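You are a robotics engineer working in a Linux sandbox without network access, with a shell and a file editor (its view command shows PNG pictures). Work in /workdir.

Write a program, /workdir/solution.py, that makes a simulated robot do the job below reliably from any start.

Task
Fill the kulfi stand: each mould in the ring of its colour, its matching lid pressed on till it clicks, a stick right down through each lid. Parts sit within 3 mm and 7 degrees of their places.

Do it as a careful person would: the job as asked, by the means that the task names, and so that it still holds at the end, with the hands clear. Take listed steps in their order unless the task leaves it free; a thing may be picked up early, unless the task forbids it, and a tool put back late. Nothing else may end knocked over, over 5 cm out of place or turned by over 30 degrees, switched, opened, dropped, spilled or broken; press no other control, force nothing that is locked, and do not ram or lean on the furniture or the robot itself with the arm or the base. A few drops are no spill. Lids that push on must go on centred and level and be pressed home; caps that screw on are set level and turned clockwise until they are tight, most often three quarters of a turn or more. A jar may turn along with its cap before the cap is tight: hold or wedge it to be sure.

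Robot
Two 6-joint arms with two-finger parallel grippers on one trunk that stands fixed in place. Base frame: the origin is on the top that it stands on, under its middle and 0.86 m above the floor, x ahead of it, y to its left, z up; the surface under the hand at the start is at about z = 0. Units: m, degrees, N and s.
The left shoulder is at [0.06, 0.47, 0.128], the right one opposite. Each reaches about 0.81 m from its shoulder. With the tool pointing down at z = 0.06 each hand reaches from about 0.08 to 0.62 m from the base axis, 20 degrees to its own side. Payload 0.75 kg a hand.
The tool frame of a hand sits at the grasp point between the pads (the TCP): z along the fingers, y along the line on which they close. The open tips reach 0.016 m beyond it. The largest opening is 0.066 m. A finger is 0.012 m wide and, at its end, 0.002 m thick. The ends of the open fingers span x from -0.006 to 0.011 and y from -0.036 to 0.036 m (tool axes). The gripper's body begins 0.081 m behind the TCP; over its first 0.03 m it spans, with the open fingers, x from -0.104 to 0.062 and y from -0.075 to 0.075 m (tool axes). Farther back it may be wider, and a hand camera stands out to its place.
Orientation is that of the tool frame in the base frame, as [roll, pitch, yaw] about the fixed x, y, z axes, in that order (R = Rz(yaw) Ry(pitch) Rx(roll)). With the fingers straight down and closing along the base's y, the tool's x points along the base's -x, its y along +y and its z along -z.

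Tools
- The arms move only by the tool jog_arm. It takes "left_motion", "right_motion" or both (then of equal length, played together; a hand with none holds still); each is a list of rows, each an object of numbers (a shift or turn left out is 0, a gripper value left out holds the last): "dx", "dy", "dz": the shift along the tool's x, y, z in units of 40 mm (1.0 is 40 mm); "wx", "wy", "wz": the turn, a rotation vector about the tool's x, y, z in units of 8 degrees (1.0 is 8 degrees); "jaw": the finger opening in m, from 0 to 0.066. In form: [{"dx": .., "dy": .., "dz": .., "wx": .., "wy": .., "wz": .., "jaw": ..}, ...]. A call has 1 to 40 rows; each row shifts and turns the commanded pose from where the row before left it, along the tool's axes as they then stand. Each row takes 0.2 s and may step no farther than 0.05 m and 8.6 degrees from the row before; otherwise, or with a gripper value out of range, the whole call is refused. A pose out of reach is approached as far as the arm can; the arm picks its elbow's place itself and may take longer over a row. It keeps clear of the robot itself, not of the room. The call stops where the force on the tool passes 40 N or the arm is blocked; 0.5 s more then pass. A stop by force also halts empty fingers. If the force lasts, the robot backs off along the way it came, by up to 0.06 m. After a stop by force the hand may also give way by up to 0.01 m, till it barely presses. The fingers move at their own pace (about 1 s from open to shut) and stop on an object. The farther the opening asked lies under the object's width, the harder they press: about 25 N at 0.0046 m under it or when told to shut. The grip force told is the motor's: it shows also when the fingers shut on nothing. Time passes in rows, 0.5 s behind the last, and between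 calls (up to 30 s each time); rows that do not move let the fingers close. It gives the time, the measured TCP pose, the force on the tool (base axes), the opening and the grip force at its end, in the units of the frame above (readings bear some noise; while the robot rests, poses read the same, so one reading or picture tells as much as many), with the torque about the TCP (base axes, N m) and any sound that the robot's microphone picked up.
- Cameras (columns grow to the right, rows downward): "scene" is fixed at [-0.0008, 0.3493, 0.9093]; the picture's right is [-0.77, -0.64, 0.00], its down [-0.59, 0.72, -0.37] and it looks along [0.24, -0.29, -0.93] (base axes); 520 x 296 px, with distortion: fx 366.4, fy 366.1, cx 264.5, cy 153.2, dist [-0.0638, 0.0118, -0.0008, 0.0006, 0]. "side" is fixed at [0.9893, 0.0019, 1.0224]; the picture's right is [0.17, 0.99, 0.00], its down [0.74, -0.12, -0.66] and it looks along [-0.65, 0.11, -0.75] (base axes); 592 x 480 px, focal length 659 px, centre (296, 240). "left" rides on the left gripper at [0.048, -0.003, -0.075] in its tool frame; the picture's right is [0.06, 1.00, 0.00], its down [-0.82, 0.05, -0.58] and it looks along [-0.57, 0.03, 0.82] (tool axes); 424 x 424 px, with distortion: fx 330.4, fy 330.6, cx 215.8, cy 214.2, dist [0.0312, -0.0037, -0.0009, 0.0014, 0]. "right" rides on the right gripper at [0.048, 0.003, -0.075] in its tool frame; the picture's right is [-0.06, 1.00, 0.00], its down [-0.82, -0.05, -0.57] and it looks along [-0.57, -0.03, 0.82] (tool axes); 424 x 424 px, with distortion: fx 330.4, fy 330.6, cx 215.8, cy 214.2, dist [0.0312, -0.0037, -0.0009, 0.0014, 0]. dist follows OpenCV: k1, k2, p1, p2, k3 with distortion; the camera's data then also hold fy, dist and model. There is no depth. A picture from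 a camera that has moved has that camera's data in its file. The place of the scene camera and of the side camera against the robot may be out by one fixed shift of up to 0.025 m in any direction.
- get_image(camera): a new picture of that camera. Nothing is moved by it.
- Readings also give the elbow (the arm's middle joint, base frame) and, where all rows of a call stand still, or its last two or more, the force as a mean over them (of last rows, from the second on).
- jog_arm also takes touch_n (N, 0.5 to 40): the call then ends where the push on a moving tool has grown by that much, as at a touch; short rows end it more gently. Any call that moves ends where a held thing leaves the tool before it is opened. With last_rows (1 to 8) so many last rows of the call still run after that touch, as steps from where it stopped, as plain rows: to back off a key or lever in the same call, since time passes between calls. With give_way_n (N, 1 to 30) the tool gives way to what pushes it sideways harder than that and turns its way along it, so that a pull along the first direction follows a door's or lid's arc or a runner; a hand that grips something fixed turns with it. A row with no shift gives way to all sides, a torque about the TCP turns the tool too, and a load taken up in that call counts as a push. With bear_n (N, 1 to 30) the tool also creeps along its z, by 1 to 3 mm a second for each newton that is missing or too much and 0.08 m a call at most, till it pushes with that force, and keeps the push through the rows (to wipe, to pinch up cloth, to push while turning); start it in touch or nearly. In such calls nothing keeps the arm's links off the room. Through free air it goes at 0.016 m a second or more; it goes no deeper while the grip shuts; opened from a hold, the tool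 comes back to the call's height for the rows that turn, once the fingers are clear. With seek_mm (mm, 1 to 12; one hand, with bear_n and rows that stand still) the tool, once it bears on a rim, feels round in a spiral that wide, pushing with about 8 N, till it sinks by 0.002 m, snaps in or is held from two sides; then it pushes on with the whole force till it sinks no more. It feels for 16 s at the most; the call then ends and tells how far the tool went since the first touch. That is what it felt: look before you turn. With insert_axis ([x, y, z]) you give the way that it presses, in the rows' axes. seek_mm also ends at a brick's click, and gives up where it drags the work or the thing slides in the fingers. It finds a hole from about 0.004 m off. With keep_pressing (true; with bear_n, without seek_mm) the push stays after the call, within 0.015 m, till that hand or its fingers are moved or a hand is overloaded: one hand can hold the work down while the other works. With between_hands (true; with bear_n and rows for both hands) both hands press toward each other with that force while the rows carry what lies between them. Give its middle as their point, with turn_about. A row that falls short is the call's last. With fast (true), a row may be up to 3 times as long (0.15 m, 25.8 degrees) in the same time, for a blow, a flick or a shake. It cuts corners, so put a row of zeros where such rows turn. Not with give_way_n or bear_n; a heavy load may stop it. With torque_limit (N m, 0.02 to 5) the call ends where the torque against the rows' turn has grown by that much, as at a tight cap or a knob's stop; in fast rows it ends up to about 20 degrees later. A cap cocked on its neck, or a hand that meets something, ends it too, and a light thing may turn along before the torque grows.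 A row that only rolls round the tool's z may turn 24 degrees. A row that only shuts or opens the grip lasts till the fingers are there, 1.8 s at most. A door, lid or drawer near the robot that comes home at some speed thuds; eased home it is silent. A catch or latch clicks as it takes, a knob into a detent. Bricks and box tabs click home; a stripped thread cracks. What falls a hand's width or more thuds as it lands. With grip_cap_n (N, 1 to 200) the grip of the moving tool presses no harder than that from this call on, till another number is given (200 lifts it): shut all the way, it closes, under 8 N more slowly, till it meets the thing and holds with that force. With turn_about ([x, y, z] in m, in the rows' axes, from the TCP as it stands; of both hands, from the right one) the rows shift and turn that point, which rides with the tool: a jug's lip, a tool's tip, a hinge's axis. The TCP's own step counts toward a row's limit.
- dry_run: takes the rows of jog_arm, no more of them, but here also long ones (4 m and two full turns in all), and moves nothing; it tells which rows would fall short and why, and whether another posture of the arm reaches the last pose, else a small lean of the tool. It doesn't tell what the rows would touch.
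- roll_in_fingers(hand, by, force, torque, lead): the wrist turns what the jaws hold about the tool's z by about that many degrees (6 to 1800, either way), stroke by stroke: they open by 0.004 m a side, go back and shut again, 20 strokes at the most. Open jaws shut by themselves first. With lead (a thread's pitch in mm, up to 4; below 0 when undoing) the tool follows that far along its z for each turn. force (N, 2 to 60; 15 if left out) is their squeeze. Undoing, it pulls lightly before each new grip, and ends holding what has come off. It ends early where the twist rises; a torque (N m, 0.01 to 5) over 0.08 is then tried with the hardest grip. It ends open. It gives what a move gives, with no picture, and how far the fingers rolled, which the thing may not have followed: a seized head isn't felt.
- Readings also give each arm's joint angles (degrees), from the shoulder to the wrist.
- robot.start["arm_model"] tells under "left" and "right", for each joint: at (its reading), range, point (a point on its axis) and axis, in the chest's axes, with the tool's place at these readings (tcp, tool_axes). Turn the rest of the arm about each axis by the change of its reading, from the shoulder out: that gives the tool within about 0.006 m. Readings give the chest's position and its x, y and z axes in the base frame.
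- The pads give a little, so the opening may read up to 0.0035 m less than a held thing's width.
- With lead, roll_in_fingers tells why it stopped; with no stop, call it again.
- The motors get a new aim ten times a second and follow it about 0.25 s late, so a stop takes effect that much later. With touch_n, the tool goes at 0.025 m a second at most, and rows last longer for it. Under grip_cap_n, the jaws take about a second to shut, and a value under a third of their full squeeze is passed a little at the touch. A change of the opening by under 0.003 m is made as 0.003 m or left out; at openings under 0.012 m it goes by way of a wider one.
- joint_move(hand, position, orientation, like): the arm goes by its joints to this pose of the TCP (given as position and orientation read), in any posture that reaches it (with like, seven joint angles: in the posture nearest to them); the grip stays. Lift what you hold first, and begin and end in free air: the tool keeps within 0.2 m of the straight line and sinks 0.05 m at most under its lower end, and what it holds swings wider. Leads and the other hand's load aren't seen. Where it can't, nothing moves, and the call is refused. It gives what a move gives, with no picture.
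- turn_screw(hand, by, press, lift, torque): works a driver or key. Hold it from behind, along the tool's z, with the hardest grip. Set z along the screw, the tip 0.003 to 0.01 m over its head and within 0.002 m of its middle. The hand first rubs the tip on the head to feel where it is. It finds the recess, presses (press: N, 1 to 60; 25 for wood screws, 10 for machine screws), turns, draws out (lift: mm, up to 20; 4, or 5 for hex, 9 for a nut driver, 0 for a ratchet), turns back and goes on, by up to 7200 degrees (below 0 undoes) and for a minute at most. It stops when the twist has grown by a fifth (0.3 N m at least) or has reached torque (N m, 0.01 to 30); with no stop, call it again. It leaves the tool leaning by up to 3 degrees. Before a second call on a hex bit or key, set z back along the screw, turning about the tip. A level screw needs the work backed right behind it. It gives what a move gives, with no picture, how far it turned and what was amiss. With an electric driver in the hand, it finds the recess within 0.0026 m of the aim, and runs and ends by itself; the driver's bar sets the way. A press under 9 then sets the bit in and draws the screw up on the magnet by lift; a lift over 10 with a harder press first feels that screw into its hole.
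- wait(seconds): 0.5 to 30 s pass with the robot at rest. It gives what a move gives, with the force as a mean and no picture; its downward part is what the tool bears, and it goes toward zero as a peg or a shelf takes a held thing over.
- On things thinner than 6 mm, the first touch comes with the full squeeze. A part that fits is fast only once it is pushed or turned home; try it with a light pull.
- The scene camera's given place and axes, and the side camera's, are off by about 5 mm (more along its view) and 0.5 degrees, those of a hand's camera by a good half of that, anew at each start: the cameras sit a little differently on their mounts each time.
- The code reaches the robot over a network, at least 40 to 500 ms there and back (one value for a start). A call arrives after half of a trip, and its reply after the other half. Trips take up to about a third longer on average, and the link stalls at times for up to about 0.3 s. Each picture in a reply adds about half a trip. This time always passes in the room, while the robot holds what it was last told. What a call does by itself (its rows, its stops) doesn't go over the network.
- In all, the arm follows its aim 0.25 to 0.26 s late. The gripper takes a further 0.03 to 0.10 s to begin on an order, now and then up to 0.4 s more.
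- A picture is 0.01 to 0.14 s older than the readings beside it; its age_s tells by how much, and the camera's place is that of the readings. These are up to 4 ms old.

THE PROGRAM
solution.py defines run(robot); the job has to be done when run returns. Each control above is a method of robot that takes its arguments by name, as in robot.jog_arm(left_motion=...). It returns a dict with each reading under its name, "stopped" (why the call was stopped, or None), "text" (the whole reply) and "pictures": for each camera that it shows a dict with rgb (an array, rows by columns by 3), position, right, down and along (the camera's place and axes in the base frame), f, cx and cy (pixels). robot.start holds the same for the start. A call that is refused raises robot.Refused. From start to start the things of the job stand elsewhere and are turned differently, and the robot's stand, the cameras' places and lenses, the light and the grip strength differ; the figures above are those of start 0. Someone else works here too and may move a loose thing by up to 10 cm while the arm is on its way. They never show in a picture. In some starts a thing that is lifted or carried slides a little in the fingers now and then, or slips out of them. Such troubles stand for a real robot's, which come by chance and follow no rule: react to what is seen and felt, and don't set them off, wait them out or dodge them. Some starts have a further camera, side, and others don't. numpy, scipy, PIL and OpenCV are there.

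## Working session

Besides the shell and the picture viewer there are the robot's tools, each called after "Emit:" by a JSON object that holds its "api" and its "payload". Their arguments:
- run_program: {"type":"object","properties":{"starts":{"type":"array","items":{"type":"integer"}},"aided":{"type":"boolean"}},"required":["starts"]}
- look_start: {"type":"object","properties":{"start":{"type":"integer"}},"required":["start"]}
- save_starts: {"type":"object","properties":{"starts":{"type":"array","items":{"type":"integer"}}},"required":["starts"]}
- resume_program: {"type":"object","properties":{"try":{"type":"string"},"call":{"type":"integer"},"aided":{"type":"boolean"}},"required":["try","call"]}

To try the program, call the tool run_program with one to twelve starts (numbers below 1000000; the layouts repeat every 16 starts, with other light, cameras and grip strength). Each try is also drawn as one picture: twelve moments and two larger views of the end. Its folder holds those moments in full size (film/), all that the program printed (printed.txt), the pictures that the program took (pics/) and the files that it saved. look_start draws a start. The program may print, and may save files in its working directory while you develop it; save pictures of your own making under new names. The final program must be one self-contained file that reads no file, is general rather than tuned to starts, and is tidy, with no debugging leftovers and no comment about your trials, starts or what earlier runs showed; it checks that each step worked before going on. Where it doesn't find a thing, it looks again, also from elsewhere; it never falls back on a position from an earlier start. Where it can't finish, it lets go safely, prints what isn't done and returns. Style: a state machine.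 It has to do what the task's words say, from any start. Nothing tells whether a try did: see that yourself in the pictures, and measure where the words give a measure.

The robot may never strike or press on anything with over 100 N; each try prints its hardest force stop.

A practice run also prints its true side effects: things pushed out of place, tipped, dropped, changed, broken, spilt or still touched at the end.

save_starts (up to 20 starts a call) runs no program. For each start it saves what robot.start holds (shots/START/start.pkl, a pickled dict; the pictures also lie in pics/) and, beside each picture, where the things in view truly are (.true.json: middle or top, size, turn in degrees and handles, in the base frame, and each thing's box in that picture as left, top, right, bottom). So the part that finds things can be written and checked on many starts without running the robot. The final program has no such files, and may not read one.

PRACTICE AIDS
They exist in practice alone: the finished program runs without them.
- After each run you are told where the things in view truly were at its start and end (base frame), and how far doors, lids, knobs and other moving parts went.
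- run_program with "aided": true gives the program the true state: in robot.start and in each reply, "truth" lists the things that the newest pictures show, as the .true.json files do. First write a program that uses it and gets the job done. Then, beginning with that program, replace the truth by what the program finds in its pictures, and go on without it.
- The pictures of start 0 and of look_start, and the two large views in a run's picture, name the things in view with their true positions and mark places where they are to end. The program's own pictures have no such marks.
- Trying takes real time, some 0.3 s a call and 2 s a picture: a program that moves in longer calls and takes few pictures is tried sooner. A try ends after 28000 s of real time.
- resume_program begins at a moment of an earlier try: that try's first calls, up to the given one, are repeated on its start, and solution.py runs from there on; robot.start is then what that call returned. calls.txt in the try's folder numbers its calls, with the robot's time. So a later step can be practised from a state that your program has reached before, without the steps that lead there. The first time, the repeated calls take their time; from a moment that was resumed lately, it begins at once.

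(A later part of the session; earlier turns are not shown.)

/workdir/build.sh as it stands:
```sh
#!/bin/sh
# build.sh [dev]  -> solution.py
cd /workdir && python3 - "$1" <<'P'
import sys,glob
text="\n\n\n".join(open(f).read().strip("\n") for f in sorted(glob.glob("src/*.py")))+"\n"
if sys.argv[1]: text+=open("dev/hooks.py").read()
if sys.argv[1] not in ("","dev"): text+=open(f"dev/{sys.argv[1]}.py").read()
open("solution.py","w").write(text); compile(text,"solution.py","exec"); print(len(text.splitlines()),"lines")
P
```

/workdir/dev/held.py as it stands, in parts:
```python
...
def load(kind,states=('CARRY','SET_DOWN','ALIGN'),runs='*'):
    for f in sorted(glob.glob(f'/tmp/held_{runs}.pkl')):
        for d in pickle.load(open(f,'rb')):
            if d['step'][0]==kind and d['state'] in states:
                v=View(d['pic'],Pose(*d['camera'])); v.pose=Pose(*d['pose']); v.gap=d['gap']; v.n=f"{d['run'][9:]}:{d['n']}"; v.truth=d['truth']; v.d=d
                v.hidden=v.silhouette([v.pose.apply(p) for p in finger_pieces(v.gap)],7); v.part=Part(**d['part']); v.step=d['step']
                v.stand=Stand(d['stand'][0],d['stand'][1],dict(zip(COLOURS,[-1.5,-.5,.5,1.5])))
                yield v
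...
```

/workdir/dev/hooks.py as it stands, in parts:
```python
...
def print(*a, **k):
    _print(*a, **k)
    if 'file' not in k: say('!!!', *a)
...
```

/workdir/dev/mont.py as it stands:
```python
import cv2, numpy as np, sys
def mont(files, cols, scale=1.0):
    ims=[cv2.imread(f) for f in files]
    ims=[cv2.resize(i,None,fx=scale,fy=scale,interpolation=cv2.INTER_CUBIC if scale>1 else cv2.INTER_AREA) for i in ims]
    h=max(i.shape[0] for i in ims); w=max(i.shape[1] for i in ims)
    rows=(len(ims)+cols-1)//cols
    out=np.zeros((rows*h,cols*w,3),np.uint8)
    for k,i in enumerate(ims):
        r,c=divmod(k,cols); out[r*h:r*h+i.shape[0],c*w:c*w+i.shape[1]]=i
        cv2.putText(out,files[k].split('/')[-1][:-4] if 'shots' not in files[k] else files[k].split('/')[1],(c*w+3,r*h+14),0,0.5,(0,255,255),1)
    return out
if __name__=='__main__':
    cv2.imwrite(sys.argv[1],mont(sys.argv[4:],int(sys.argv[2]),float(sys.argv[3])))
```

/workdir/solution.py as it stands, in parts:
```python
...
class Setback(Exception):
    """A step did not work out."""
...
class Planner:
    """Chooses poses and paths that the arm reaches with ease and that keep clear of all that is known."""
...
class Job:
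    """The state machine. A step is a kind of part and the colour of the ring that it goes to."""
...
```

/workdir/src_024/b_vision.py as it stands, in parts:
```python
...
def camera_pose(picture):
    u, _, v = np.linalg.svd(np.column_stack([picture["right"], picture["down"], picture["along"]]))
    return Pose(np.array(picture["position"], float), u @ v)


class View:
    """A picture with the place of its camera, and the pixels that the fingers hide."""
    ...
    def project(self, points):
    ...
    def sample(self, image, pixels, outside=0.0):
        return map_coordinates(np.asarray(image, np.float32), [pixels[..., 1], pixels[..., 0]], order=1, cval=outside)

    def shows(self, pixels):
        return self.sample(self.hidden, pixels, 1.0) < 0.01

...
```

View /tmp/m.png

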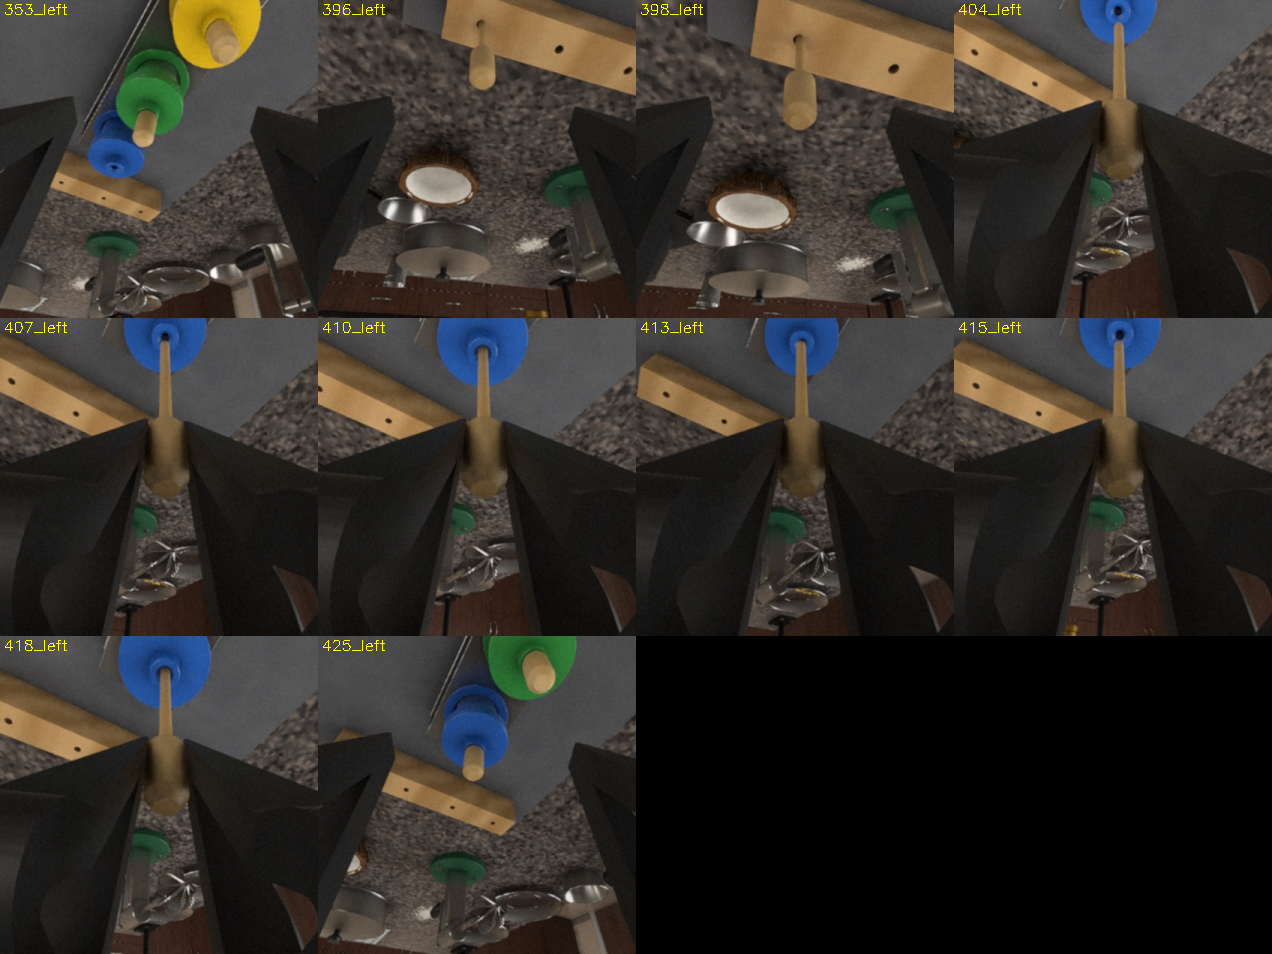

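```bash
cd /workdir && for n in 230 233 235 237; do cp runs/024_start1096/pics/${n}_left.png /tmp/1096_$n.png; done; for n in 242 244 246 248; do cp runs/024_start1167/pics/${n}_left.png /tmp/1167_$n.png; done; python3 dev/mont.py /tmp/m.png 4 0.75 /tmp/1096_2*.png /tmp/1167_2*.png
python3 - <<'P'
from PIL import Image; import numpy as np
for s,ns in ((1096,(230,233,235,237)),(1167,(242,244,246,248))):
    print(s,[np.asarray(Image.open(f'/tmp/{s}_{n}.png')).shape for n in ns][:1])
P
```

```text
1096 [(424, 424, 3)]
1167 [(424, 424, 3)]
```

View /tmp/m.png

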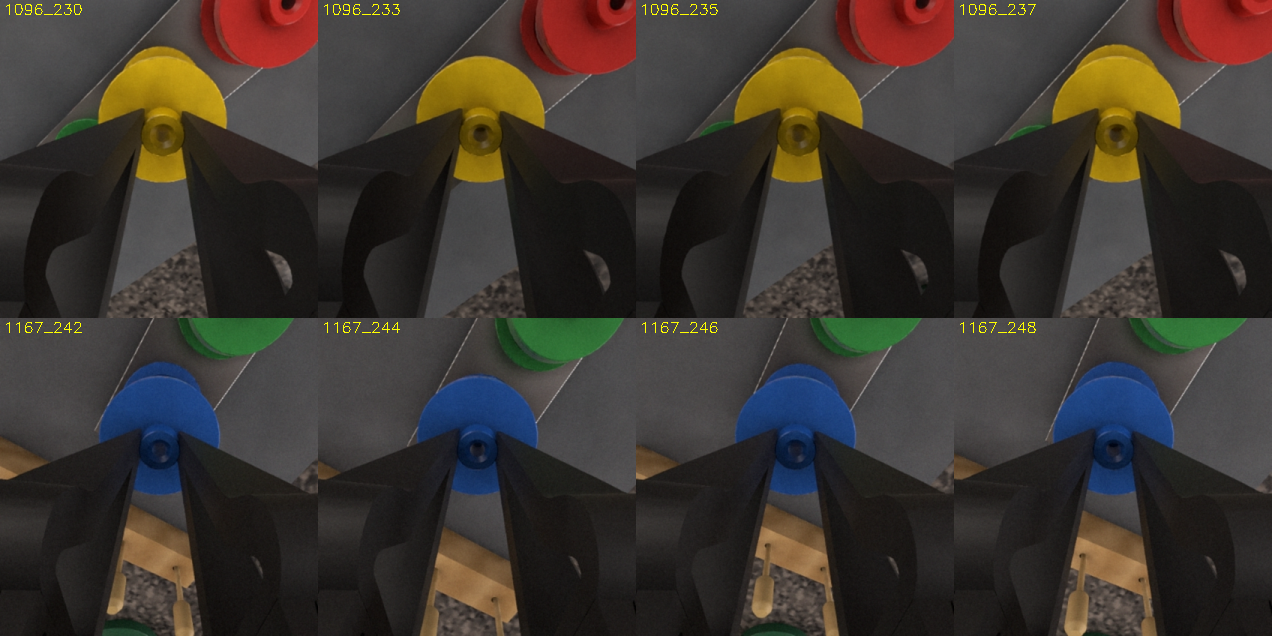

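```bash
cd /workdir && md5sum solution.py && cp solution.py /tmp/final_024.py && cat > dev/giveup.py <<'P'

# ---- practice only: make every entry fail, to exercise giving up with a part in the hand
MOST_TRIES = 1
def _refuse(self): raise Setback('INJECT cannot enter')
Job.enter = _refuse
def _no_refuge(self, held): raise Setback('INJECT no refuge')
Planner.refuge = _no_refuge
P
./build.sh giveup
```

```text
30b713322b93bd64a5761c78a86334e3  solution.py
1726 lines
```

Emit:
{"api": "run_program", "payload": {"starts": [1025], "aided": true}}

```text
start 1025: the program ran to its end; ended at 438 s after 210 calls; force stops 0; side effects: none; picture: runs/025_start1025/film.png
truly, at the start (base frame, m): red kulfi mould middle [0.184, 0.134, 0.046], turned -109.0 degrees; kulfi stick middle [0.236, -0.025, 0.062], turned -90.0 degrees; yellow kulfi mould middle [0.22, 0.335, 0.046], turned -90.0 degrees; kulfi stick middle [0.296, -0.024, 0.062], turned -90.0 degrees; green kulfi mould middle [0.22, 0.065, 0.046], turned -90.0 degrees; kulfi stick middle [0.356, -0.024, 0.062], turned -90.0 degrees; blue kulfi mould middle [0.22, 0.245, 0.046], turned -90.0 degrees; kulfi stick middle [0.416, -0.024, 0.062], turned -90.0 degrees; red mould lid middle [0.368, 0.439, 0.02], turned -80.0 degrees; yellow mould lid middle [0.422, 0.049, 0.02], turned 76.0 degrees; green mould lid middle [0.265, 0.415, 0.02], turned -90.0 degrees; blue mould lid middle [0.482, 0.277, 0.018], turned 76.0 degrees; coconut scraper crank middle [0.46, -0.177, 0.11], turned to 0.0 degrees (shut 0.0, open 360.0); grey parts board middle [0.325, 0.2, 0.024], turned -90.0 degrees; kulfi stand middle [0.32, 0.2, 0.032], turned -90.0 degrees; rolling pin middle [0.35, 0.535, 0.019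], turned -90.0 degrees
truly, at the end (base frame, m): red kulfi mould middle [0.32, 0.301, 0.055], turned -72.0 degrees; kulfi stick middle [0.236, -0.025, 0.062], turned -90.0 degrees; yellow kulfi mould middle [0.32, 0.233, 0.055], turned -109.0 degrees; kulfi stick middle [0.296, -0.024, 0.062], turned -90.0 degrees; green kulfi mould middle [0.319, 0.165, 0.055], turned -81.0 degrees; kulfi stick middle [0.356, -0.024, 0.062], turned -90.0 degrees; blue kulfi mould middle [0.319, 0.098, 0.055], turned -101.0 degrees; kulfi stick middle [0.416, -0.024, 0.062], turned -90.0 degrees; red mould lid middle [0.32, 0.301, 0.095], turned -105.0 degrees; yellow mould lid middle [0.422, 0.049, 0.02], turned 76.0 degrees; green mould lid middle [0.265, 0.415, 0.02], turned -90.0 degrees; blue mould lid middle [0.482, 0.277, 0.018], turned 76.0 degrees; spice box lid middle [0.3, -0.53, 0.072], turned -90.0 degrees; rolling pin middle [0.35, 0.535, 0.019], turned -90.0 degrees; round spice box middle [0.3, -0.53, 0.028], turned -90.0 degrees; peanut meal bowl middle [0.2, -0.34, 0.019], turned -90.0 degrees
truly, parts that move: coconut scraper crank turns from 0 (shut) to 360 (open) degrees: 0 at the start, 0 to 0 on the way, 0 at the end; lime press lever turns from 0 (shut) to 100 (open) degrees: 100 at the start, 100 to 100 on the way, 100 at the end; coffee mill crank turns from 0 (shut) to 360 (open) degrees: 0 at the start, 0 to 0 on the way, 0 at the end
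enter: INJECT cannot enter
enter: INJECT cannot enter
enter: INJECT cannot enter
enter: INJECT cannot enter
carry: INJECT no refuge
carry: INJECT no refuge
carry: INJECT no refuge
carry: INJECT no refuge
carry: INJECT no refuge
carry: INJECT no refuge
carry: INJECT no refuge
carry: INJECT no refuge
enter: INJECT cannot enter
enter: INJECT cannot enter
enter: INJECT cannot enter
enter: INJECT cannot enter
carry: INJECT no refuge
carry: INJECT no refuge
carry: INJECT no refuge
carry: INJECT no refuge
carry: INJECT no refuge
carry: INJECT no refuge
carry: INJECT no refuge
carry: INJECT no refuge
enter: INJECT cannot enter
enter: INJECT cannot enter
enter: INJECT cannot enter
enter: INJECT cannot enter
carry: INJECT no refuge
carry: INJECT no refuge
carry: INJECT no refuge
carry: INJECT no refuge
carry: INJECT no refuge
carry: INJECT no refuge
carry: INJECT no refuge
carry: INJECT no refuge
enter: INJECT cannot enter
enter: INJECT cannot enter
enter: INJECT cannot enter
enter: INJECT cannot enter
carry: INJECT no refuge
carry: INJECT no refuge
carry: INJECT no refuge
carry: INJECT no refuge
carry: INJECT no refuge
carry: INJECT no refuge
carry: INJECT no refuge
carry: INJECT no refuge
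enter: INJECT cannot enter
enter: INJECT cannot enter
enter: INJECT cannot enter
Not done: the lid at the blue ring, the lid at the green ring, the lid at the yellow ring, the lid at the red ring, the stick at the blue ring, the stick at the green ring, the stick at the yellow ring, the stick at the red ring
```

```bash
cd /workdir && ./build.sh && md5sum solution.py /tmp/final_024.py && grep -c -E "INJECT|truth|pickle" solution.py; python3 -c "print([n%16 for n in (2007,2026,2043,2061)])"
```

```text
1626 lines
30b713322b93bd64a5761c78a86334e3  solution.py
30b713322b93bd64a5761c78a86334e3  /tmp/final_024.py
0
[7, 10, 11, 13]
```

Emit:
{"api": "run_program", "payload": {"starts": [2007,2026,2043,2061]}}

```text
start 2007: the program ran to its end; ended at 1054 s after 485 calls; force stops 0; side effects: none; picture: runs/026_start2007/film.png
truly, at the start (base frame, m): red kulfi mould middle [0.12, 0.07, 0.018], turned 85.0 degrees; kulfi stick middle [0.236, -0.074, 0.062], turned -90.0 degrees; yellow kulfi mould middle [0.12, 0.344, 0.018], turned 83.0 degrees; kulfi stick middle [0.296, -0.074, 0.062], turned -90.0 degrees; green kulfi mould middle [0.188, -0.046, 0.046], turned 9.0 degrees; kulfi stick middle [0.356, -0.074, 0.062], turned -90.0 degrees; blue kulfi mould middle [0.208, 0.219, 0.046], turned -147.0 degrees; kulfi stick middle [0.416, -0.075, 0.062], turned -90.0 degrees; red mould lid middle [0.355, 0.365, 0.02], turned -90.0 degrees; yellow mould lid middle [0.45, 0.038, 0.02], turned -159.0 degrees; green mould lid middle [0.265, 0.365, 0.02], turned -90.0 degrees; blue mould lid middle [0.438, 0.268, 0.02], turned -172.0 degrees; coconut scraper crank middle [0.46, -0.227, 0.11], turned to 0.0 degrees (shut 0.0, open 360.0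); coffee mill crank middle [0.58, -0.01, 0.114], turned to 0.0 degrees (shut 0.0, open 360.0); kulfi stand middle [0.32, 0.15, 0.032], turned -90.0 degrees; grey parts board middle [0.325, 0.15, 0.024], turned -90.0 degrees
truly, at the end (base frame, m): red kulfi mould middle [0.32, 0.252, 0.055], turned -127.0 degrees; kulfi stick middle [0.32, 0.047, 0.08], turned -72.0 degrees; yellow kulfi mould middle [0.321, 0.184, 0.055], turned -175.0 degrees; kulfi stick middle [0.321, 0.116, 0.08], turned -72.0 degrees; green kulfi mould middle [0.321, 0.116, 0.055], turned 7.0 degrees; kulfi stick middle [0.32, 0.184, 0.08], turned 70.0 degrees; blue kulfi mould middle [0.32, 0.047, 0.055], turned -154.0 degrees; kulfi stick middle [0.32, 0.252, 0.08], turned -129.0 degrees; red mould lid middle [0.32, 0.252, 0.095], turned -117.0 degrees; yellow mould lid middle [0.321, 0.184, 0.095], turned -52.0 degrees; green mould lid middle [0.321, 0.116, 0.095], turned -113.0 degrees; blue mould lid middle [0.32, 0.047, 0.095], turned 0.0 degrees; spice box lid middle [0.3, -0.58, 0.072], turned -90.0 degrees; rolling pin middle [0.35, 0.485, 0.019], turned -90.0 degrees; round spice box middle [0.3, -0.58, 0.028], turned -90.0 degrees; peanut meal bowl middle [0.2, -0.39, 0.019], turned -90.0 degrees
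truly, parts that move: coconut scraper crank turns from 0 (shut) to 360 (open) degrees: 0 at the start, 0 to 0 on the way, 0 at the end; coffee mill crank turns from 0 (shut) to 360 (open) degrees: 0 at the start, 0 to 0 on the way, 0 at the end; lime press lever turns from 0 (shut) to 100 (open) degrees: 100 at the start, 100 to 100 on the way, 100 at the end
enter: the blue lid has turned in the fingers
The stand is filled.

start 2026: the program ran to its end; ended at 630 s after 356 calls; force stops 0; side effects: none; picture: runs/026_start2026/film.png
truly, at the start (base frame, m): red kulfi mould middle [0.184, 0.225, 0.046], turned 84.0 degrees; kulfi stick middle [0.236, 0.076, 0.062], turned -90.0 degrees; yellow kulfi mould middle [0.193, 0.44, 0.046], turned -180.0 degrees; kulfi stick middle [0.296, 0.076, 0.062], turned -90.0 degrees; green kulfi mould middle [0.223, 0.13, 0.046], turned -90.0 degrees; kulfi stick middle [0.356, 0.076, 0.062], turned -90.0 degrees; blue kulfi mould middle [0.187, 0.323, 0.046], turned -67.0 degrees; kulfi stick middle [0.416, 0.075, 0.062], turned -90.0 degrees; red mould lid middle [0.355, 0.515, 0.02], turned -90.0 degrees; yellow mould lid middle [0.441, 0.147, 0.02], turned 65.0 degrees; green mould lid middle [0.265, 0.515, 0.02], turned -90.0 degrees; blue mould lid middle [0.437, 0.469, 0.02], turned 36.0 degrees; spice box lid middle [0.3, -0.43, 0.072], turned -90.0 degrees; round spice box middle [0.3, -0.43, 0.028], turned -90.0 degrees; lime press lever middle [0.655, 0.48, 0.307], turned to 100.0 degrees (shut 0.0, open 100.0); sev plate middle [0.675, -0.42, 0.009], turned -90.0 degrees
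truly, at the end (base frame, m): red kulfi mould middle [0.321, 0.402, 0.055], turned 136.0 degrees; kulfi stick middle [0.32, 0.197, 0.08], turned -72.0 degrees; yellow kulfi mould middle [0.32, 0.334, 0.055], turned -94.0 degrees; kulfi stick middle [0.32, 0.266, 0.08], turned -80.0 degrees; green kulfi mould middle [0.321, 0.265, 0.055], turned -89.0 degrees; kulfi stick middle [0.32, 0.333, 0.08], turned -59.0 degrees; blue kulfi mould middle [0.32, 0.197, 0.055], turned -71.0 degrees; kulfi stick middle [0.321, 0.402, 0.08], turned -47.0 degrees; red mould lid middle [0.321, 0.402, 0.095], turned -117.0 degrees; yellow mould lid middle [0.32, 0.334, 0.095], turned 94.0 degrees; green mould lid middle [0.321, 0.265, 0.095], turned -144.0 degrees; blue mould lid middle [0.32, 0.197, 0.095], turned -172.0 degrees; spice box lid middle [0.3, -0.43, 0.072], turned -90.0 degrees; round spice box middle [0.3, -0.43, 0.028], turned -90.0 degrees; kulfi stand middle [0.32, 0.3, 0.032], turned -90.0 degrees; rolling pin middle [0.35, 0.635, 0.019], turned -90.0 degrees
truly, parts that move: lime press lever turns from 0 (shut) to 100 (open) degrees: 100 at the start, 100 to 100 on the way, 100 at the end; coffee mill crank turns from 0 (shut) to 360 (open) degrees: 0 at the start, 0 to 0 on the way, 0 at the end; coconut scraper crank turns from 0 (shut) to 360 (open) degrees: 0 at the start, 0 to 0 on the way, 0 at the end
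The stand is filled.

start 2043: the program ran to its end; ended at 697 s after 373 calls; force stops 0; side effects: none; picture: runs/026_start2043/film.png
truly, at the start (base frame, m): red kulfi mould middle [0.216, 0.135, 0.046], turned -19.0 degrees; kulfi stick middle [0.236, -0.024, 0.062], turned -90.0 degrees; yellow kulfi mould middle [0.181, 0.324, 0.046], turned 107.0 degrees; kulfi stick middle [0.296, -0.024, 0.062], turned -90.0 degrees; green kulfi mould middle [0.235, 0.065, 0.046], turned 150.0 degrees; kulfi stick middle [0.356, -0.024, 0.062], turned -90.0 degrees; blue kulfi mould middle [0.241, 0.219, 0.046], turned 2.0 degrees; kulfi stick middle [0.416, -0.025, 0.062], turned -90.0 degrees; red mould lid middle [0.358, 0.45, 0.02], turned 174.0 degrees; yellow mould lid middle [0.479, 0.041, 0.019], turned -31.0 degrees; green mould lid middle [0.265, 0.415, 0.02], turned -90.0 degrees; blue mould lid middle [0.487, 0.381, 0.017], turned -88.0 degrees; coconut scraper crank middle [0.46, -0.177, 0.11], turned to 0.0 degrees (shut 0.0, open 360.0); grey parts board middle [0.325, 0.2, 0.024], turned -90.0 degrees; kulfi stand middle [0.32, 0.2, 0.032], turned -90.0 degrees; coffee mill crank middle [0.58, 0.04, 0.114], turned to 0.0 degrees (shut 0.0, open 360.0)
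truly, at the end (base frame, m): red kulfi mould middle [0.32, 0.301, 0.055], turned 12.0 degrees; kulfi stick middle [0.32, 0.098, 0.08], turned -78.0 degrees; yellow kulfi mould middle [0.321, 0.234, 0.055], turned 104.0 degrees; kulfi stick middle [0.321, 0.166, 0.08], turned -69.0 degrees; green kulfi mould middle [0.321, 0.167, 0.055], turned 136.0 degrees; kulfi stick middle [0.32, 0.235, 0.08], turned -64.0 degrees; blue kulfi mould middle [0.321, 0.098, 0.055], turned -25.0 degrees; kulfi stick middle [0.32, 0.302, 0.08], turned -129.0 degrees; red mould lid middle [0.32, 0.301, 0.095], turned 143.0 degrees; yellow mould lid middle [0.321, 0.234, 0.095], turned 124.0 degrees; green mould lid middle [0.321, 0.167, 0.095], turned -122.0 degrees; blue mould lid middle [0.321, 0.098, 0.095], turned -42.0 degrees; spice box lid middle [0.3, -0.53, 0.072], turned -90.0 degrees; rolling pin middle [0.35, 0.535, 0.019], turned -90.0 degrees; round spice box middle [0.3, -0.53, 0.028], turned -90.0 degrees; peanut meal bowl middle [0.2, -0.34, 0.019], turned -90.0 degrees
truly, parts that move: coconut scraper crank turns from 0 (shut) to 360 (open) degrees: 0 at the start, 0 to 0 on the way, 0 at the end; coffee mill crank turns from 0 (shut) to 360 (open) degrees: 0 at the start, 0 to 0 on the way, 0 at the end; lime press lever turns from 0 (shut) to 100 (open) degrees: 100 at the start, 100 to 100 on the way, 100 at the end
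The stand is filled.

start 2061: the program ran to its end; ended at 2150 s after 765 calls; force stops 0; side effects: none; picture: runs/026_start2061/film.png
truly, at the start (base frame, m): red kulfi mould middle [0.22, 0.155, 0.046], turned -90.0 degrees; kulfi stick middle [0.236, -0.024, 0.062], turned -90.0 degrees; yellow kulfi mould middle [0.183, 0.385, 0.046], turned 65.0 degrees; kulfi stick middle [0.296, -0.024, 0.062], turned -90.0 degrees; green kulfi mould middle [0.245, 0.026, 0.046], turned 2.0 degrees; kulfi stick middle [0.356, -0.024, 0.062], turned -90.0 degrees; blue kulfi mould middle [0.137, 0.272, 0.018], turned -94.0 degrees; kulfi stick middle [0.416, -0.024, 0.062], turned -90.0 degrees; red mould lid middle [0.36, 0.447, 0.02], turned -176.0 degrees; yellow mould lid middle [0.492, 0.13, 0.016], turned -116.0 degrees; green mould lid middle [0.265, 0.415, 0.02], turned -90.0 degrees; blue mould lid middle [0.453, 0.283, 0.02], turned -176.0 degrees; spice box lid middle [0.3, -0.53, 0.072], turned -90.0 degrees; round spice box middle [0.3, -0.53, 0.028], turned -90.0 degrees; kulfi stand middle [0.32, 0.2, 0.032], turned -90.0 degrees; peanut meal bowl middle [0.2, -0.34, 0.019], turned -90.0 degrees
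truly, at the end (base frame, m): red kulfi mould middle [0.321, 0.302, 0.055], turned -56.0 degrees; kulfi stick middle [0.236, -0.024, 0.062], turned -90.0 degrees; yellow kulfi mould middle [0.183, 0.385, 0.046], turned 65.0 degrees; kulfi stick middle [0.296, -0.024, 0.062], turned -90.0 degrees; green kulfi mould middle [0.259, 0.016, 0.046], turned 9.0 degrees; kulfi stick middle [0.356, -0.024, 0.062], turned -90.0 degrees; blue kulfi mould middle [0.23, 0.139, 0.026], turned -29.0 degrees; kulfi stick middle [0.416, -0.024, 0.062], turned -90.0 degrees; red mould lid middle [0.36, 0.447, 0.02], turned -176.0 degrees; yellow mould lid middle [0.492, 0.13, 0.016], turned -116.0 degrees; green mould lid middle [0.265, 0.415, 0.02], turned -90.0 degrees; blue mould lid middle [0.453, 0.283, 0.02], turned -176.0 degrees; spice box lid middle [0.3, -0.53, 0.072], turned -90.0 degrees; rolling pin middle [0.35, 0.535, 0.019], turned -90.0 degrees; round spice box middle [0.3, -0.53, 0.028], turned -90.0 degrees; peanut meal bowl middle [0.2, -0.34, 0.019], turned -90.0 degrees
truly, parts that move: lime press lever turns from 0 (shut) to 100 (open) degrees: 100 at the start, 100 to 100 on the way, 100 at the end; coffee mill crank turns from 0 (shut) to 360 (open) degrees: 0 at the start, 0 to 0 on the way, 0 at the end
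Not done: the mould at the blue ring, the mould at the green ring, the mould at the yellow ring, the mould at the red ring, the lid at the blue ring, the lid at the green ring, the lid at the yellow ring, the lid at the red ring, the stick at the blue ring, the stick at the green ring, the stick at the yellow ring, the stick at the red ring
```

```bash
cd /workdir && cat runs/026_start2061/printed.txt | cut -c1-200; ls runs/026_start2061/pics/*_left.png | xargs -n1 basename | cut -c1-3 | head -90 | tr '\n' ' '; python3 dev/mont.py /tmp/m.png 5 0.6 $(ls runs/026_start2061/pics/*_left.png | sed -n 2,16p)
```

```text
Not done: the mould at the blue ring, the mould at the green ring, the mould at the yellow ring, the mould at the red ring, the lid at the blue ring, the lid at the green ring, the lid at the yellow r
000 004 006 009 011 014 016 019 021 024 027 029 037 039 050 052 055 058 060 063 065 068 070 072 075 078 080 087 089 099 101 103 106 108 110 113 115 117 119 122 142 145 147 149 151 154 156 158 160 162 165 168 170 179 182 184 186 188 190 193 195 197 199 201 216 218 220 223 225 227 229 231 233 235 238 241 243 252 254 256 259 261 263 265 267 269 271 274 276 278 
```

View /tmp/m.png

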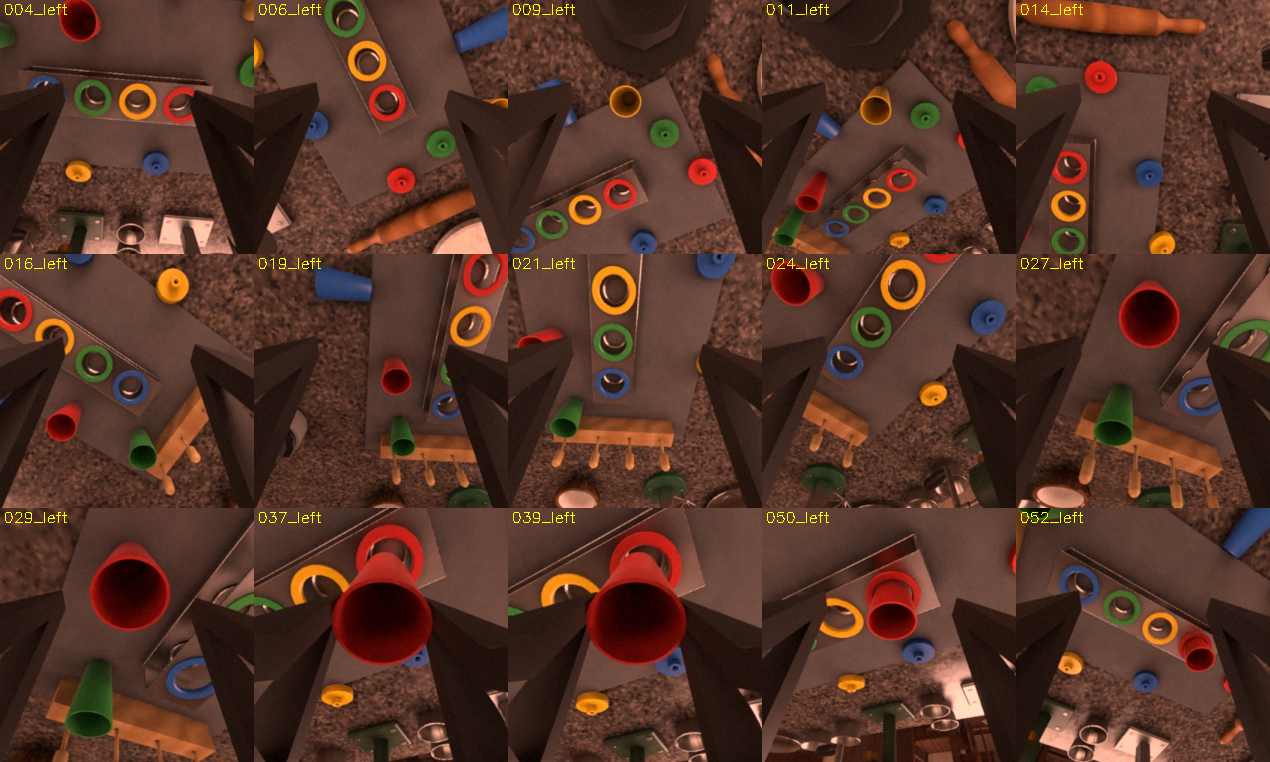

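```bash
cd /workdir && ls shots | sort -n | tr '\n' ' '; ls shots/0 shots/0/pics; cat > dev/t_cast0.py <<'P'
import sys,glob,json,numpy as np,cv2
from PIL import Image
def hsv(c): 
    h=cv2.cvtColor(np.float32([[c]])/255,cv2.COLOR_RGB2HSV)[0,0]; return f'rgb {np.round(c).astype(int).tolist()} h {h[0]:.0f} s {h[1]:.2f}'
im=np.asarray(Image.open('runs/026_start2061/pics/021_left.png')).astype(float)[...,:3]
for n,(x,y) in dict(board=(270,150),yellow=(148,60),green=(150,147),blue=(152,215),holder=(190,298),knob=(145,345)).items(): print(n,hsv(np.median(im[y-2:y+3,x-2:x+3].reshape(-1,3),0)))
P
python3 dev/t_cast0.py
```

```text
0 1 2 3 4 5 6 7 8 9 10 11 12 13 14 15 shots/0:
pics
start.pkl

shots/0/pics:
000_left.json
000_left.png
000_left.true.json
000_right.json
000_right.png
000_right.true.json
000_scene.json
000_scene.png
000_scene.true.json
000_side.json
000_side.png
000_side.true.json
board rgb [104, 71, 61] h 14 s 0.41
yellow rgb [255, 159, 36] h 34 s 0.86
green rgb [77, 118, 47] h 95 s 0.60
blue rgb [63, 75, 119] h 227 s 0.47
holder rgb [191, 100, 52] h 21 s 0.73
knob rgb [205, 119, 67] h 23 s 0.67
```

Emit:
{"api": "save_starts", "payload": {"starts": [2061,3000,3001,3002,3003,3004,3005,3006,3007,3008,3009,3010,3011,3012,3013,3014,3015,3016,3017,3018]}}

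```text
shots/2061: start.pkl, pics/000_scene.true.json, pics/000_right.true.json, pics/000_left.true.json, pics/000_side.true.json
shots/3000: start.pkl, pics/000_scene.true.json, pics/000_right.true.json, pics/000_left.true.json, pics/000_side.true.json
shots/3001: start.pkl, pics/000_scene.true.json, pics/000_right.true.json, pics/000_left.true.json, pics/000_side.true.json
shots/3002: start.pkl, pics/000_scene.true.json, pics/000_right.true.json, pics/000_left.true.json, pics/000_side.true.json
shots/3003: start.pkl, pics/000_scene.true.json, pics/000_right.true.json, pics/000_left.true.json, pics/000_side.true.json
shots/3004: start.pkl, pics/000_scene.true.json, pics/000_right.true.json, pics/000_left.true.json, pics/000_side.true.json
shots/3005: start.pkl, pics/000_scene.true.json, pics/000_right.true.json, pics/000_left.true.json, pics/000_side.true.json
shots/3006: start.pkl, pics/000_scene.true.json, pics/000_right.true.json, pics/000_left.true.json, pics/000_side.true.json
shots/3007: start.pkl, pics/000_scene.true.json, pics/000_right.true.json, pics/000_left.true.json, pics/000_side.true.json
shots/3008: start.pkl, pics/000_scene.true.json, pics/000_right.true.json, pics/000_left.true.json, pics/000_side.true.json
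shots/3009: start.pkl, pics/000_scene.true.json, pics/000_right.true.json, pics/000_left.true.json, pics/000_side.true.json
shots/3010: start.pkl, pics/000_scene.true.json, pics/000_right.true.json, pics/000_left.true.json, pics/000_side.true.json
shots/3011: start.pkl, pics/000_scene.true.json, pics/000_right.true.json, pics/000_left.true.json, pics/000_side.true.json
shots/3012: start.pkl, pics/000_scene.true.json, pics/000_right.true.json, pics/000_left.true.json, pics/000_side.true.json
shots/3013: start.pkl, pics/000_scene.true.json, pics/000_right.true.json, pics/000_left.true.json, pics/000_side.true.json
shots/3014: start.pkl, pics/000_scene.true.json, pics/000_right.true.json, pics/000_left.true.json, pics/000_side.true.json
shots/3015: start.pkl, pics/000_scene.true.json, pics/000_right.true.json, pics/000_left.true.json, pics/000_side.true.json
shots/3016: start.pkl, pics/000_scene.true.json, pics/000_right.true.json, pics/000_left.true.json, pics/000_side.true.json
shots/3017: start.pkl, pics/000_scene.true.json, pics/000_right.true.json, pics/000_left.true.json, pics/000_side.true.json
shots/3018: start.pkl, pics/000_scene.true.json, pics/000_right.true.json, pics/000_left.true.json, pics/000_side.true.json
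```

Emit:
{"api": "save_starts", "payload": {"starts": [3019,3020,3021,3022,3023,3024,3025,3026,3027,3028,3029,3030,3031,3032,3033,3034,3035,3036,3037,3038]}}

```text
shots/3019: start.pkl, pics/000_scene.true.json, pics/000_right.true.json, pics/000_left.true.json, pics/000_side.true.json
shots/3020: start.pkl, pics/000_scene.true.json, pics/000_right.true.json, pics/000_left.true.json, pics/000_side.true.json
shots/3021: start.pkl, pics/000_scene.true.json, pics/000_right.true.json, pics/000_left.true.json, pics/000_side.true.json
shots/3022: start.pkl, pics/000_scene.true.json, pics/000_right.true.json, pics/000_left.true.json, pics/000_side.true.json
shots/3023: start.pkl, pics/000_scene.true.json, pics/000_right.true.json, pics/000_left.true.json, pics/000_side.true.json
shots/3024: start.pkl, pics/000_scene.true.json, pics/000_right.true.json, pics/000_left.true.json, pics/000_side.true.json
shots/3025: start.pkl, pics/000_scene.true.json, pics/000_right.true.json, pics/000_left.true.json, pics/000_side.true.json
shots/3026: start.pkl, pics/000_scene.true.json, pics/000_right.true.json, pics/000_left.true.json, pics/000_side.true.json
shots/3027: start.pkl, pics/000_scene.true.json, pics/000_right.true.json, pics/000_left.true.json, pics/000_side.true.json
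shots/3028: start.pkl, pics/000_scene.true.json, pics/000_right.true.json, pics/000_left.true.json, pics/000_side.true.json
shots/3029: start.pkl, pics/000_scene.true.json, pics/000_right.true.json, pics/000_left.true.json, pics/000_side.true.json
shots/3030: start.pkl, pics/000_scene.true.json, pics/000_right.true.json, pics/000_left.true.json, pics/000_side.true.json
shots/3031: start.pkl, pics/000_scene.true.json, pics/000_right.true.json, pics/000_left.true.json, pics/000_side.true.json
shots/3032: start.pkl, pics/000_scene.true.json, pics/000_right.true.json, pics/000_left.true.json, pics/000_side.true.json
shots/3033: start.pkl, pics/000_scene.true.json, pics/000_right.true.json, pics/000_left.true.json, pics/000_side.true.json
shots/3034: start.pkl, pics/000_scene.true.json, pics/000_right.true.json, pics/000_left.true.json, pics/000_side.true.json
shots/3035: start.pkl, pics/000_scene.true.json, pics/000_right.true.json, pics/000_left.true.json, pics/000_side.true.json
shots/3036: start.pkl, pics/000_scene.true.json, pics/000_right.true.json, pics/000_left.true.json, pics/000_side.true.json
shots/3037: start.pkl, pics/000_scene.true.json, pics/000_right.true.json, pics/000_left.true.json, pics/000_side.true.json
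shots/3038: start.pkl, pics/000_scene.true.json, pics/000_right.true.json, pics/000_left.true.json, pics/000_side.true.json
```

Emit:
{"api": "save_starts", "payload": {"starts": [3039,3040,3041,3042,3043,3044,3045,3046,3047,3048,3049,3050,3051,3052,3053,3054,3055,3056,3057,3058]}}

```text
shots/3039: start.pkl, pics/000_scene.true.json, pics/000_right.true.json, pics/000_left.true.json, pics/000_side.true.json
shots/3040: start.pkl, pics/000_scene.true.json, pics/000_right.true.json, pics/000_left.true.json, pics/000_side.true.json
shots/3041: start.pkl, pics/000_scene.true.json, pics/000_right.true.json, pics/000_left.true.json, pics/000_side.true.json
shots/3042: start.pkl, pics/000_scene.true.json, pics/000_right.true.json, pics/000_left.true.json, pics/000_side.true.json
shots/3043: start.pkl, pics/000_scene.true.json, pics/000_right.true.json, pics/000_left.true.json, pics/000_side.true.json
shots/3044: start.pkl, pics/000_scene.true.json, pics/000_right.true.json, pics/000_left.true.json, pics/000_side.true.json
shots/3045: start.pkl, pics/000_scene.true.json, pics/000_right.true.json, pics/000_left.true.json, pics/000_side.true.json
shots/3046: start.pkl, pics/000_scene.true.json, pics/000_right.true.json, pics/000_left.true.json, pics/000_side.true.json
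shots/3047: start.pkl, pics/000_scene.true.json, pics/000_right.true.json, pics/000_left.true.json, pics/000_side.true.json
shots/3048: start.pkl, pics/000_scene.true.json, pics/000_right.true.json, pics/000_left.true.json, pics/000_side.true.json
shots/3049: start.pkl, pics/000_scene.true.json, pics/000_right.true.json, pics/000_left.true.json, pics/000_side.true.json
shots/3050: start.pkl, pics/000_scene.true.json, pics/000_right.true.json, pics/000_left.true.json, pics/000_side.true.json
shots/3051: start.pkl, pics/000_scene.true.json, pics/000_right.true.json, pics/000_left.true.json, pics/000_side.true.json
shots/3052: start.pkl, pics/000_scene.true.json, pics/000_right.true.json, pics/000_left.true.json, pics/000_side.true.json
shots/3053: start.pkl, pics/000_scene.true.json, pics/000_right.true.json, pics/000_left.true.json, pics/000_side.true.json
shots/3054: start.pkl, pics/000_scene.true.json, pics/000_right.true.json, pics/000_left.true.json, pics/000_side.true.json
shots/3055: start.pkl, pics/000_scene.true.json, pics/000_right.true.json, pics/000_left.true.json, pics/000_side.true.json
shots/3056: start.pkl, pics/000_scene.true.json, pics/000_right.true.json, pics/000_left.true.json, pics/000_side.true.json
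shots/3057: start.pkl, pics/000_scene.true.json, pics/000_right.true.json, pics/000_left.true.json, pics/000_side.true.json
shots/3058: start.pkl, pics/000_scene.true.json, pics/000_right.true.json, pics/000_left.true.json, pics/000_side.true.json
```

Emit:
{"api": "save_starts", "payload": {"starts": [3059,3060,3061,3062,3063,3064,3065,3066,3067,3068,3069,3070,3071,3072,3073,3074,3075,3076,3077,3078]}}

```text
shots/3059: start.pkl, pics/000_scene.true.json, pics/000_right.true.json, pics/000_left.true.json, pics/000_side.true.json
shots/3060: start.pkl, pics/000_scene.true.json, pics/000_right.true.json, pics/000_left.true.json, pics/000_side.true.json
shots/3061: start.pkl, pics/000_scene.true.json, pics/000_right.true.json, pics/000_left.true.json, pics/000_side.true.json
shots/3062: start.pkl, pics/000_scene.true.json, pics/000_right.true.json, pics/000_left.true.json, pics/000_side.true.json
shots/3063: start.pkl, pics/000_scene.true.json, pics/000_right.true.json, pics/000_left.true.json, pics/000_side.true.json
shots/3064: start.pkl, pics/000_scene.true.json, pics/000_right.true.json, pics/000_left.true.json, pics/000_side.true.json
shots/3065: start.pkl, pics/000_scene.true.json, pics/000_right.true.json, pics/000_left.true.json, pics/000_side.true.json
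shots/3066: start.pkl, pics/000_scene.true.json, pics/000_right.true.json, pics/000_left.true.json, pics/000_side.true.json
shots/3067: start.pkl, pics/000_scene.true.json, pics/000_right.true.json, pics/000_left.true.json, pics/000_side.true.json
shots/3068: start.pkl, pics/000_scene.true.json, pics/000_right.true.json, pics/000_left.true.json, pics/000_side.true.json
shots/3069: start.pkl, pics/000_scene.true.json, pics/000_right.true.json, pics/000_left.true.json, pics/000_side.true.json
shots/3070: start.pkl, pics/000_scene.true.json, pics/000_right.true.json, pics/000_left.true.json, pics/000_side.true.json
shots/3071: start.pkl, pics/000_scene.true.json, pics/000_right.true.json, pics/000_left.true.json, pics/000_side.true.json
shots/3072: start.pkl, pics/000_scene.true.json, pics/000_right.true.json, pics/000_left.true.json, pics/000_side.true.json
shots/3073: start.pkl, pics/000_scene.true.json, pics/000_right.true.json, pics/000_left.true.json, pics/000_side.true.json
shots/3074: start.pkl, pics/000_scene.true.json, pics/000_right.true.json, pics/000_left.true.json, pics/000_side.true.json
shots/3075: start.pkl, pics/000_scene.true.json, pics/000_right.true.json, pics/000_left.true.json, pics/000_side.true.json
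shots/3076: start.pkl, pics/000_scene.true.json, pics/000_right.true.json, pics/000_left.true.json, pics/000_side.true.json
shots/3077: start.pkl, pics/000_scene.true.json, pics/000_right.true.json, pics/000_left.true.json, pics/000_side.true.json
shots/3078: start.pkl, pics/000_scene.true.json, pics/000_right.true.json, pics/000_left.true.json, pics/000_side.true.json
```

```bash
cd /workdir
cat > dev/t_cast.py <<'P'
# board colour as each camera sees it, over all saved starts
import sys,glob,pickle,numpy as np,cv2
sys.path.insert(0,'.'); import solution as S
Y0={7:.15,14:.15,9:.25,10:.3}
rows=[]
for d in sorted(glob.glob('shots/*'),key=lambda d:int(d[6:])):
    n=int(d[6:]); st=pickle.load(open(d+'/start.pkl','rb')); y0=Y0.get(n%16,.2); out={}
    pts=np.array([[x,y0+y,.008] for x in (.22,.25,.39,.42) for y in np.linspace(-.15,.15,16)])
    for c,p in st['pictures'].items():
        v=S.View(p,S.camera_pose(p)); px=v.project(pts); ok=v.shows(px)
        if ok.sum()>10:
            raw=np.asarray(p['rgb'],np.float32); out[c]=np.median([v.sample(raw[...,k],px[ok]) for k in range(3)],axis=1)
    rows.append((n,out))
pickle.dump(rows,open('/tmp/cast.pkl','wb'))
for c in ('scene','side','left','right'):
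    a=np.array([o[c] for n,o in rows if c in o]); 
    if len(a): print(c,len(a),'R/G',np.percentile(a[:,0]/a[:,1],[0,5,50,95,100]).round(2),'B/G',np.percentile(a[:,2]/a[:,1],[0,5,50,95,100]).round(2),'G',np.percentile(a[:,1],[0,5,50,95,100]).round())
r=sorted(rows,key=lambda t:t[1]['scene'][0]/t[1]['scene'][2])
for n,o in r[:5]+r[-10:]: print(n,{c:v.round().astype(int).tolist() for c,v in o.items()})
r=sorted(rows,key=lambda t:t[1]['scene'][1]); print('dark',[(n,int(o['scene'][1])) for n,o in r[:5]],'bright',[(n,int(o['scene'][1])) for n,o in r[-5:]])
P
python3 dev/t_cast.py
```

```text
scene 96 R/G [0.94 0.96 1.   1.05 1.12] B/G [0.95 0.97 1.02 1.06 1.08] G [ 57.  66.  81.  96. 115.]
side 96 R/G [0.91 0.93 1.   1.06 1.18] B/G [0.88 0.94 1.01 1.06 1.07] G [ 64.  72.  83. 105. 135.]
left 93 R/G [0.88 0.93 0.99 1.06 1.48] B/G [0.85 0.97 1.03 1.08 1.11] G [ 69.  78.  91. 106. 112.]
right 51 R/G [0.97 0.99 1.06 1.16 1.19] B/G [0.55 0.7  0.94 1.03 1.06] G [ 20.  22.  38.  97. 106.]
3044 {'scene': [74, 78, 83], 'right': [63, 59, 33], 'left': [87, 93, 96], 'side': [80, 82, 80]}
3078 {'scene': [74, 77, 83], 'right': [33, 31, 29], 'left': [85, 84, 84], 'side': [82, 77, 74]}
6 {'scene': [88, 91, 97], 'right': [40, 40, 37], 'left': [82, 84, 88], 'side': [84, 85, 90]}
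3026 {'scene': [71, 74, 78], 'left': [76, 79, 84], 'side': [89, 89, 88]}
3040 {'scene': [86, 90, 95], 'right': [43, 43, 41], 'left': [105, 111, 116], 'side': [106, 115, 120]}
3028 {'scene': [77, 74, 72], 'right': [49, 45, 43], 'left': [96, 98, 101], 'side': [84, 83, 81]}
3006 {'scene': [88, 85, 83], 'right': [94, 89, 88], 'left': [102, 101, 101], 'side': [82, 81, 82]}
3023 {'scene': [69, 67, 65], 'left': [79, 79, 78], 'side': [79, 75, 72]}
3009 {'scene': [79, 76, 73], 'right': [32, 31, 28], 'left': [93, 93, 92], 'side': [78, 81, 81]}
3059 {'scene': [102, 98, 95], 'left': [78, 83, 84], 'side': [93, 91, 92]}
3050 {'scene': [88, 82, 80], 'left': [88, 84, 83], 'side': [86, 84, 80]}
3002 {'scene': [82, 78, 74], 'left': [87, 86, 84], 'side': [78, 78, 76]}
3053 {'scene': [86, 79, 77], 'right': [34, 31, 28], 'left': [88, 93, 99], 'side': [97, 100, 100]}
3067 {'scene': [76, 68, 67], 'right': [39, 35, 32], 'left': [81, 78, 79], 'side': [94, 84, 78]}
0 {'scene': [76, 70, 67], 'right': [46, 44, 41], 'left': [94, 95, 95], 'side': [85, 88, 88]}
dark [(3054, 56), (9, 57), (1, 57), (11, 60), (3003, 63)] bright [(3056, 96), (3059, 97), (13, 101), (3069, 101), (3000, 114)]
```

```bash
cd /workdir && python3 - <<'P'
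import pickle,numpy as np
rows=pickle.load(open('/tmp/cast.pkl','rb'))
print([ (n,{c:v.round().astype(int).tolist() for c,v in o.items()}) for n,o in rows if n==2061])
for c in ('scene','side','left'):
    r=sorted([(o[c][0]/o[c][2],n,o[c].round().astype(int).tolist()) for n,o in rows if c in o])
    print(c,[(n,v) for _,n,v in r[:3]+r[-4:]])
P
for n in 2061; do for c in scene side left right; do cp shots/$n/pics/000_$c.png /tmp/s_${n}_$c.png; done; done; python3 - <<'P'
import cv2,numpy as np,glob
ims=[cv2.resize(cv2.imread(f'/workdir/shots/2061/pics/000_{c}.png'),(300,240)) for c in ('scene','side','left','right')]
top=np.hstack(ims)
ds=sorted(glob.glob('/workdir/shots/*'),key=lambda d:int(d.split('/')[-1]))
th=[]
for d in ds:
    im=cv2.resize(cv2.imread(d+'/pics/000_left.png'),(75,75),interpolation=cv2.INTER_AREA); cv2.putText(im,d.split('/')[-1],(1,10),0,0.35,(0,255,255),1); th.append(im)
g=np.vstack([np.hstack(th[i:i+16]) for i in range(0,96,16)])
cv2.imwrite('/tmp/m.png',np.vstack([top,g]))
P
```

```text
[(2061, {'scene': [79, 78, 79], 'left': [102, 69, 59], 'side': [83, 83, 83]})]
scene [(3044, [74, 78, 83]), (3078, [74, 77, 83]), (6, [88, 91, 97]), (3002, [82, 78, 74]), (3053, [86, 79, 77]), (3067, [76, 68, 67]), (0, [76, 70, 67])]
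side [(3019, [82, 89, 94]), (3013, [126, 135, 143]), (3072, [85, 92, 96]), (3003, [81, 80, 73]), (11, [78, 78, 70]), (3067, [94, 84, 78]), (3051, [75, 64, 56])]
left [(3033, [90, 102, 111]), (12, [81, 92, 99]), (3019, [94, 101, 111]), (3077, [98, 91, 88]), (3049, [106, 97, 93]), (3043, [109, 101, 95]), (2061, [102, 69, 59])]
```

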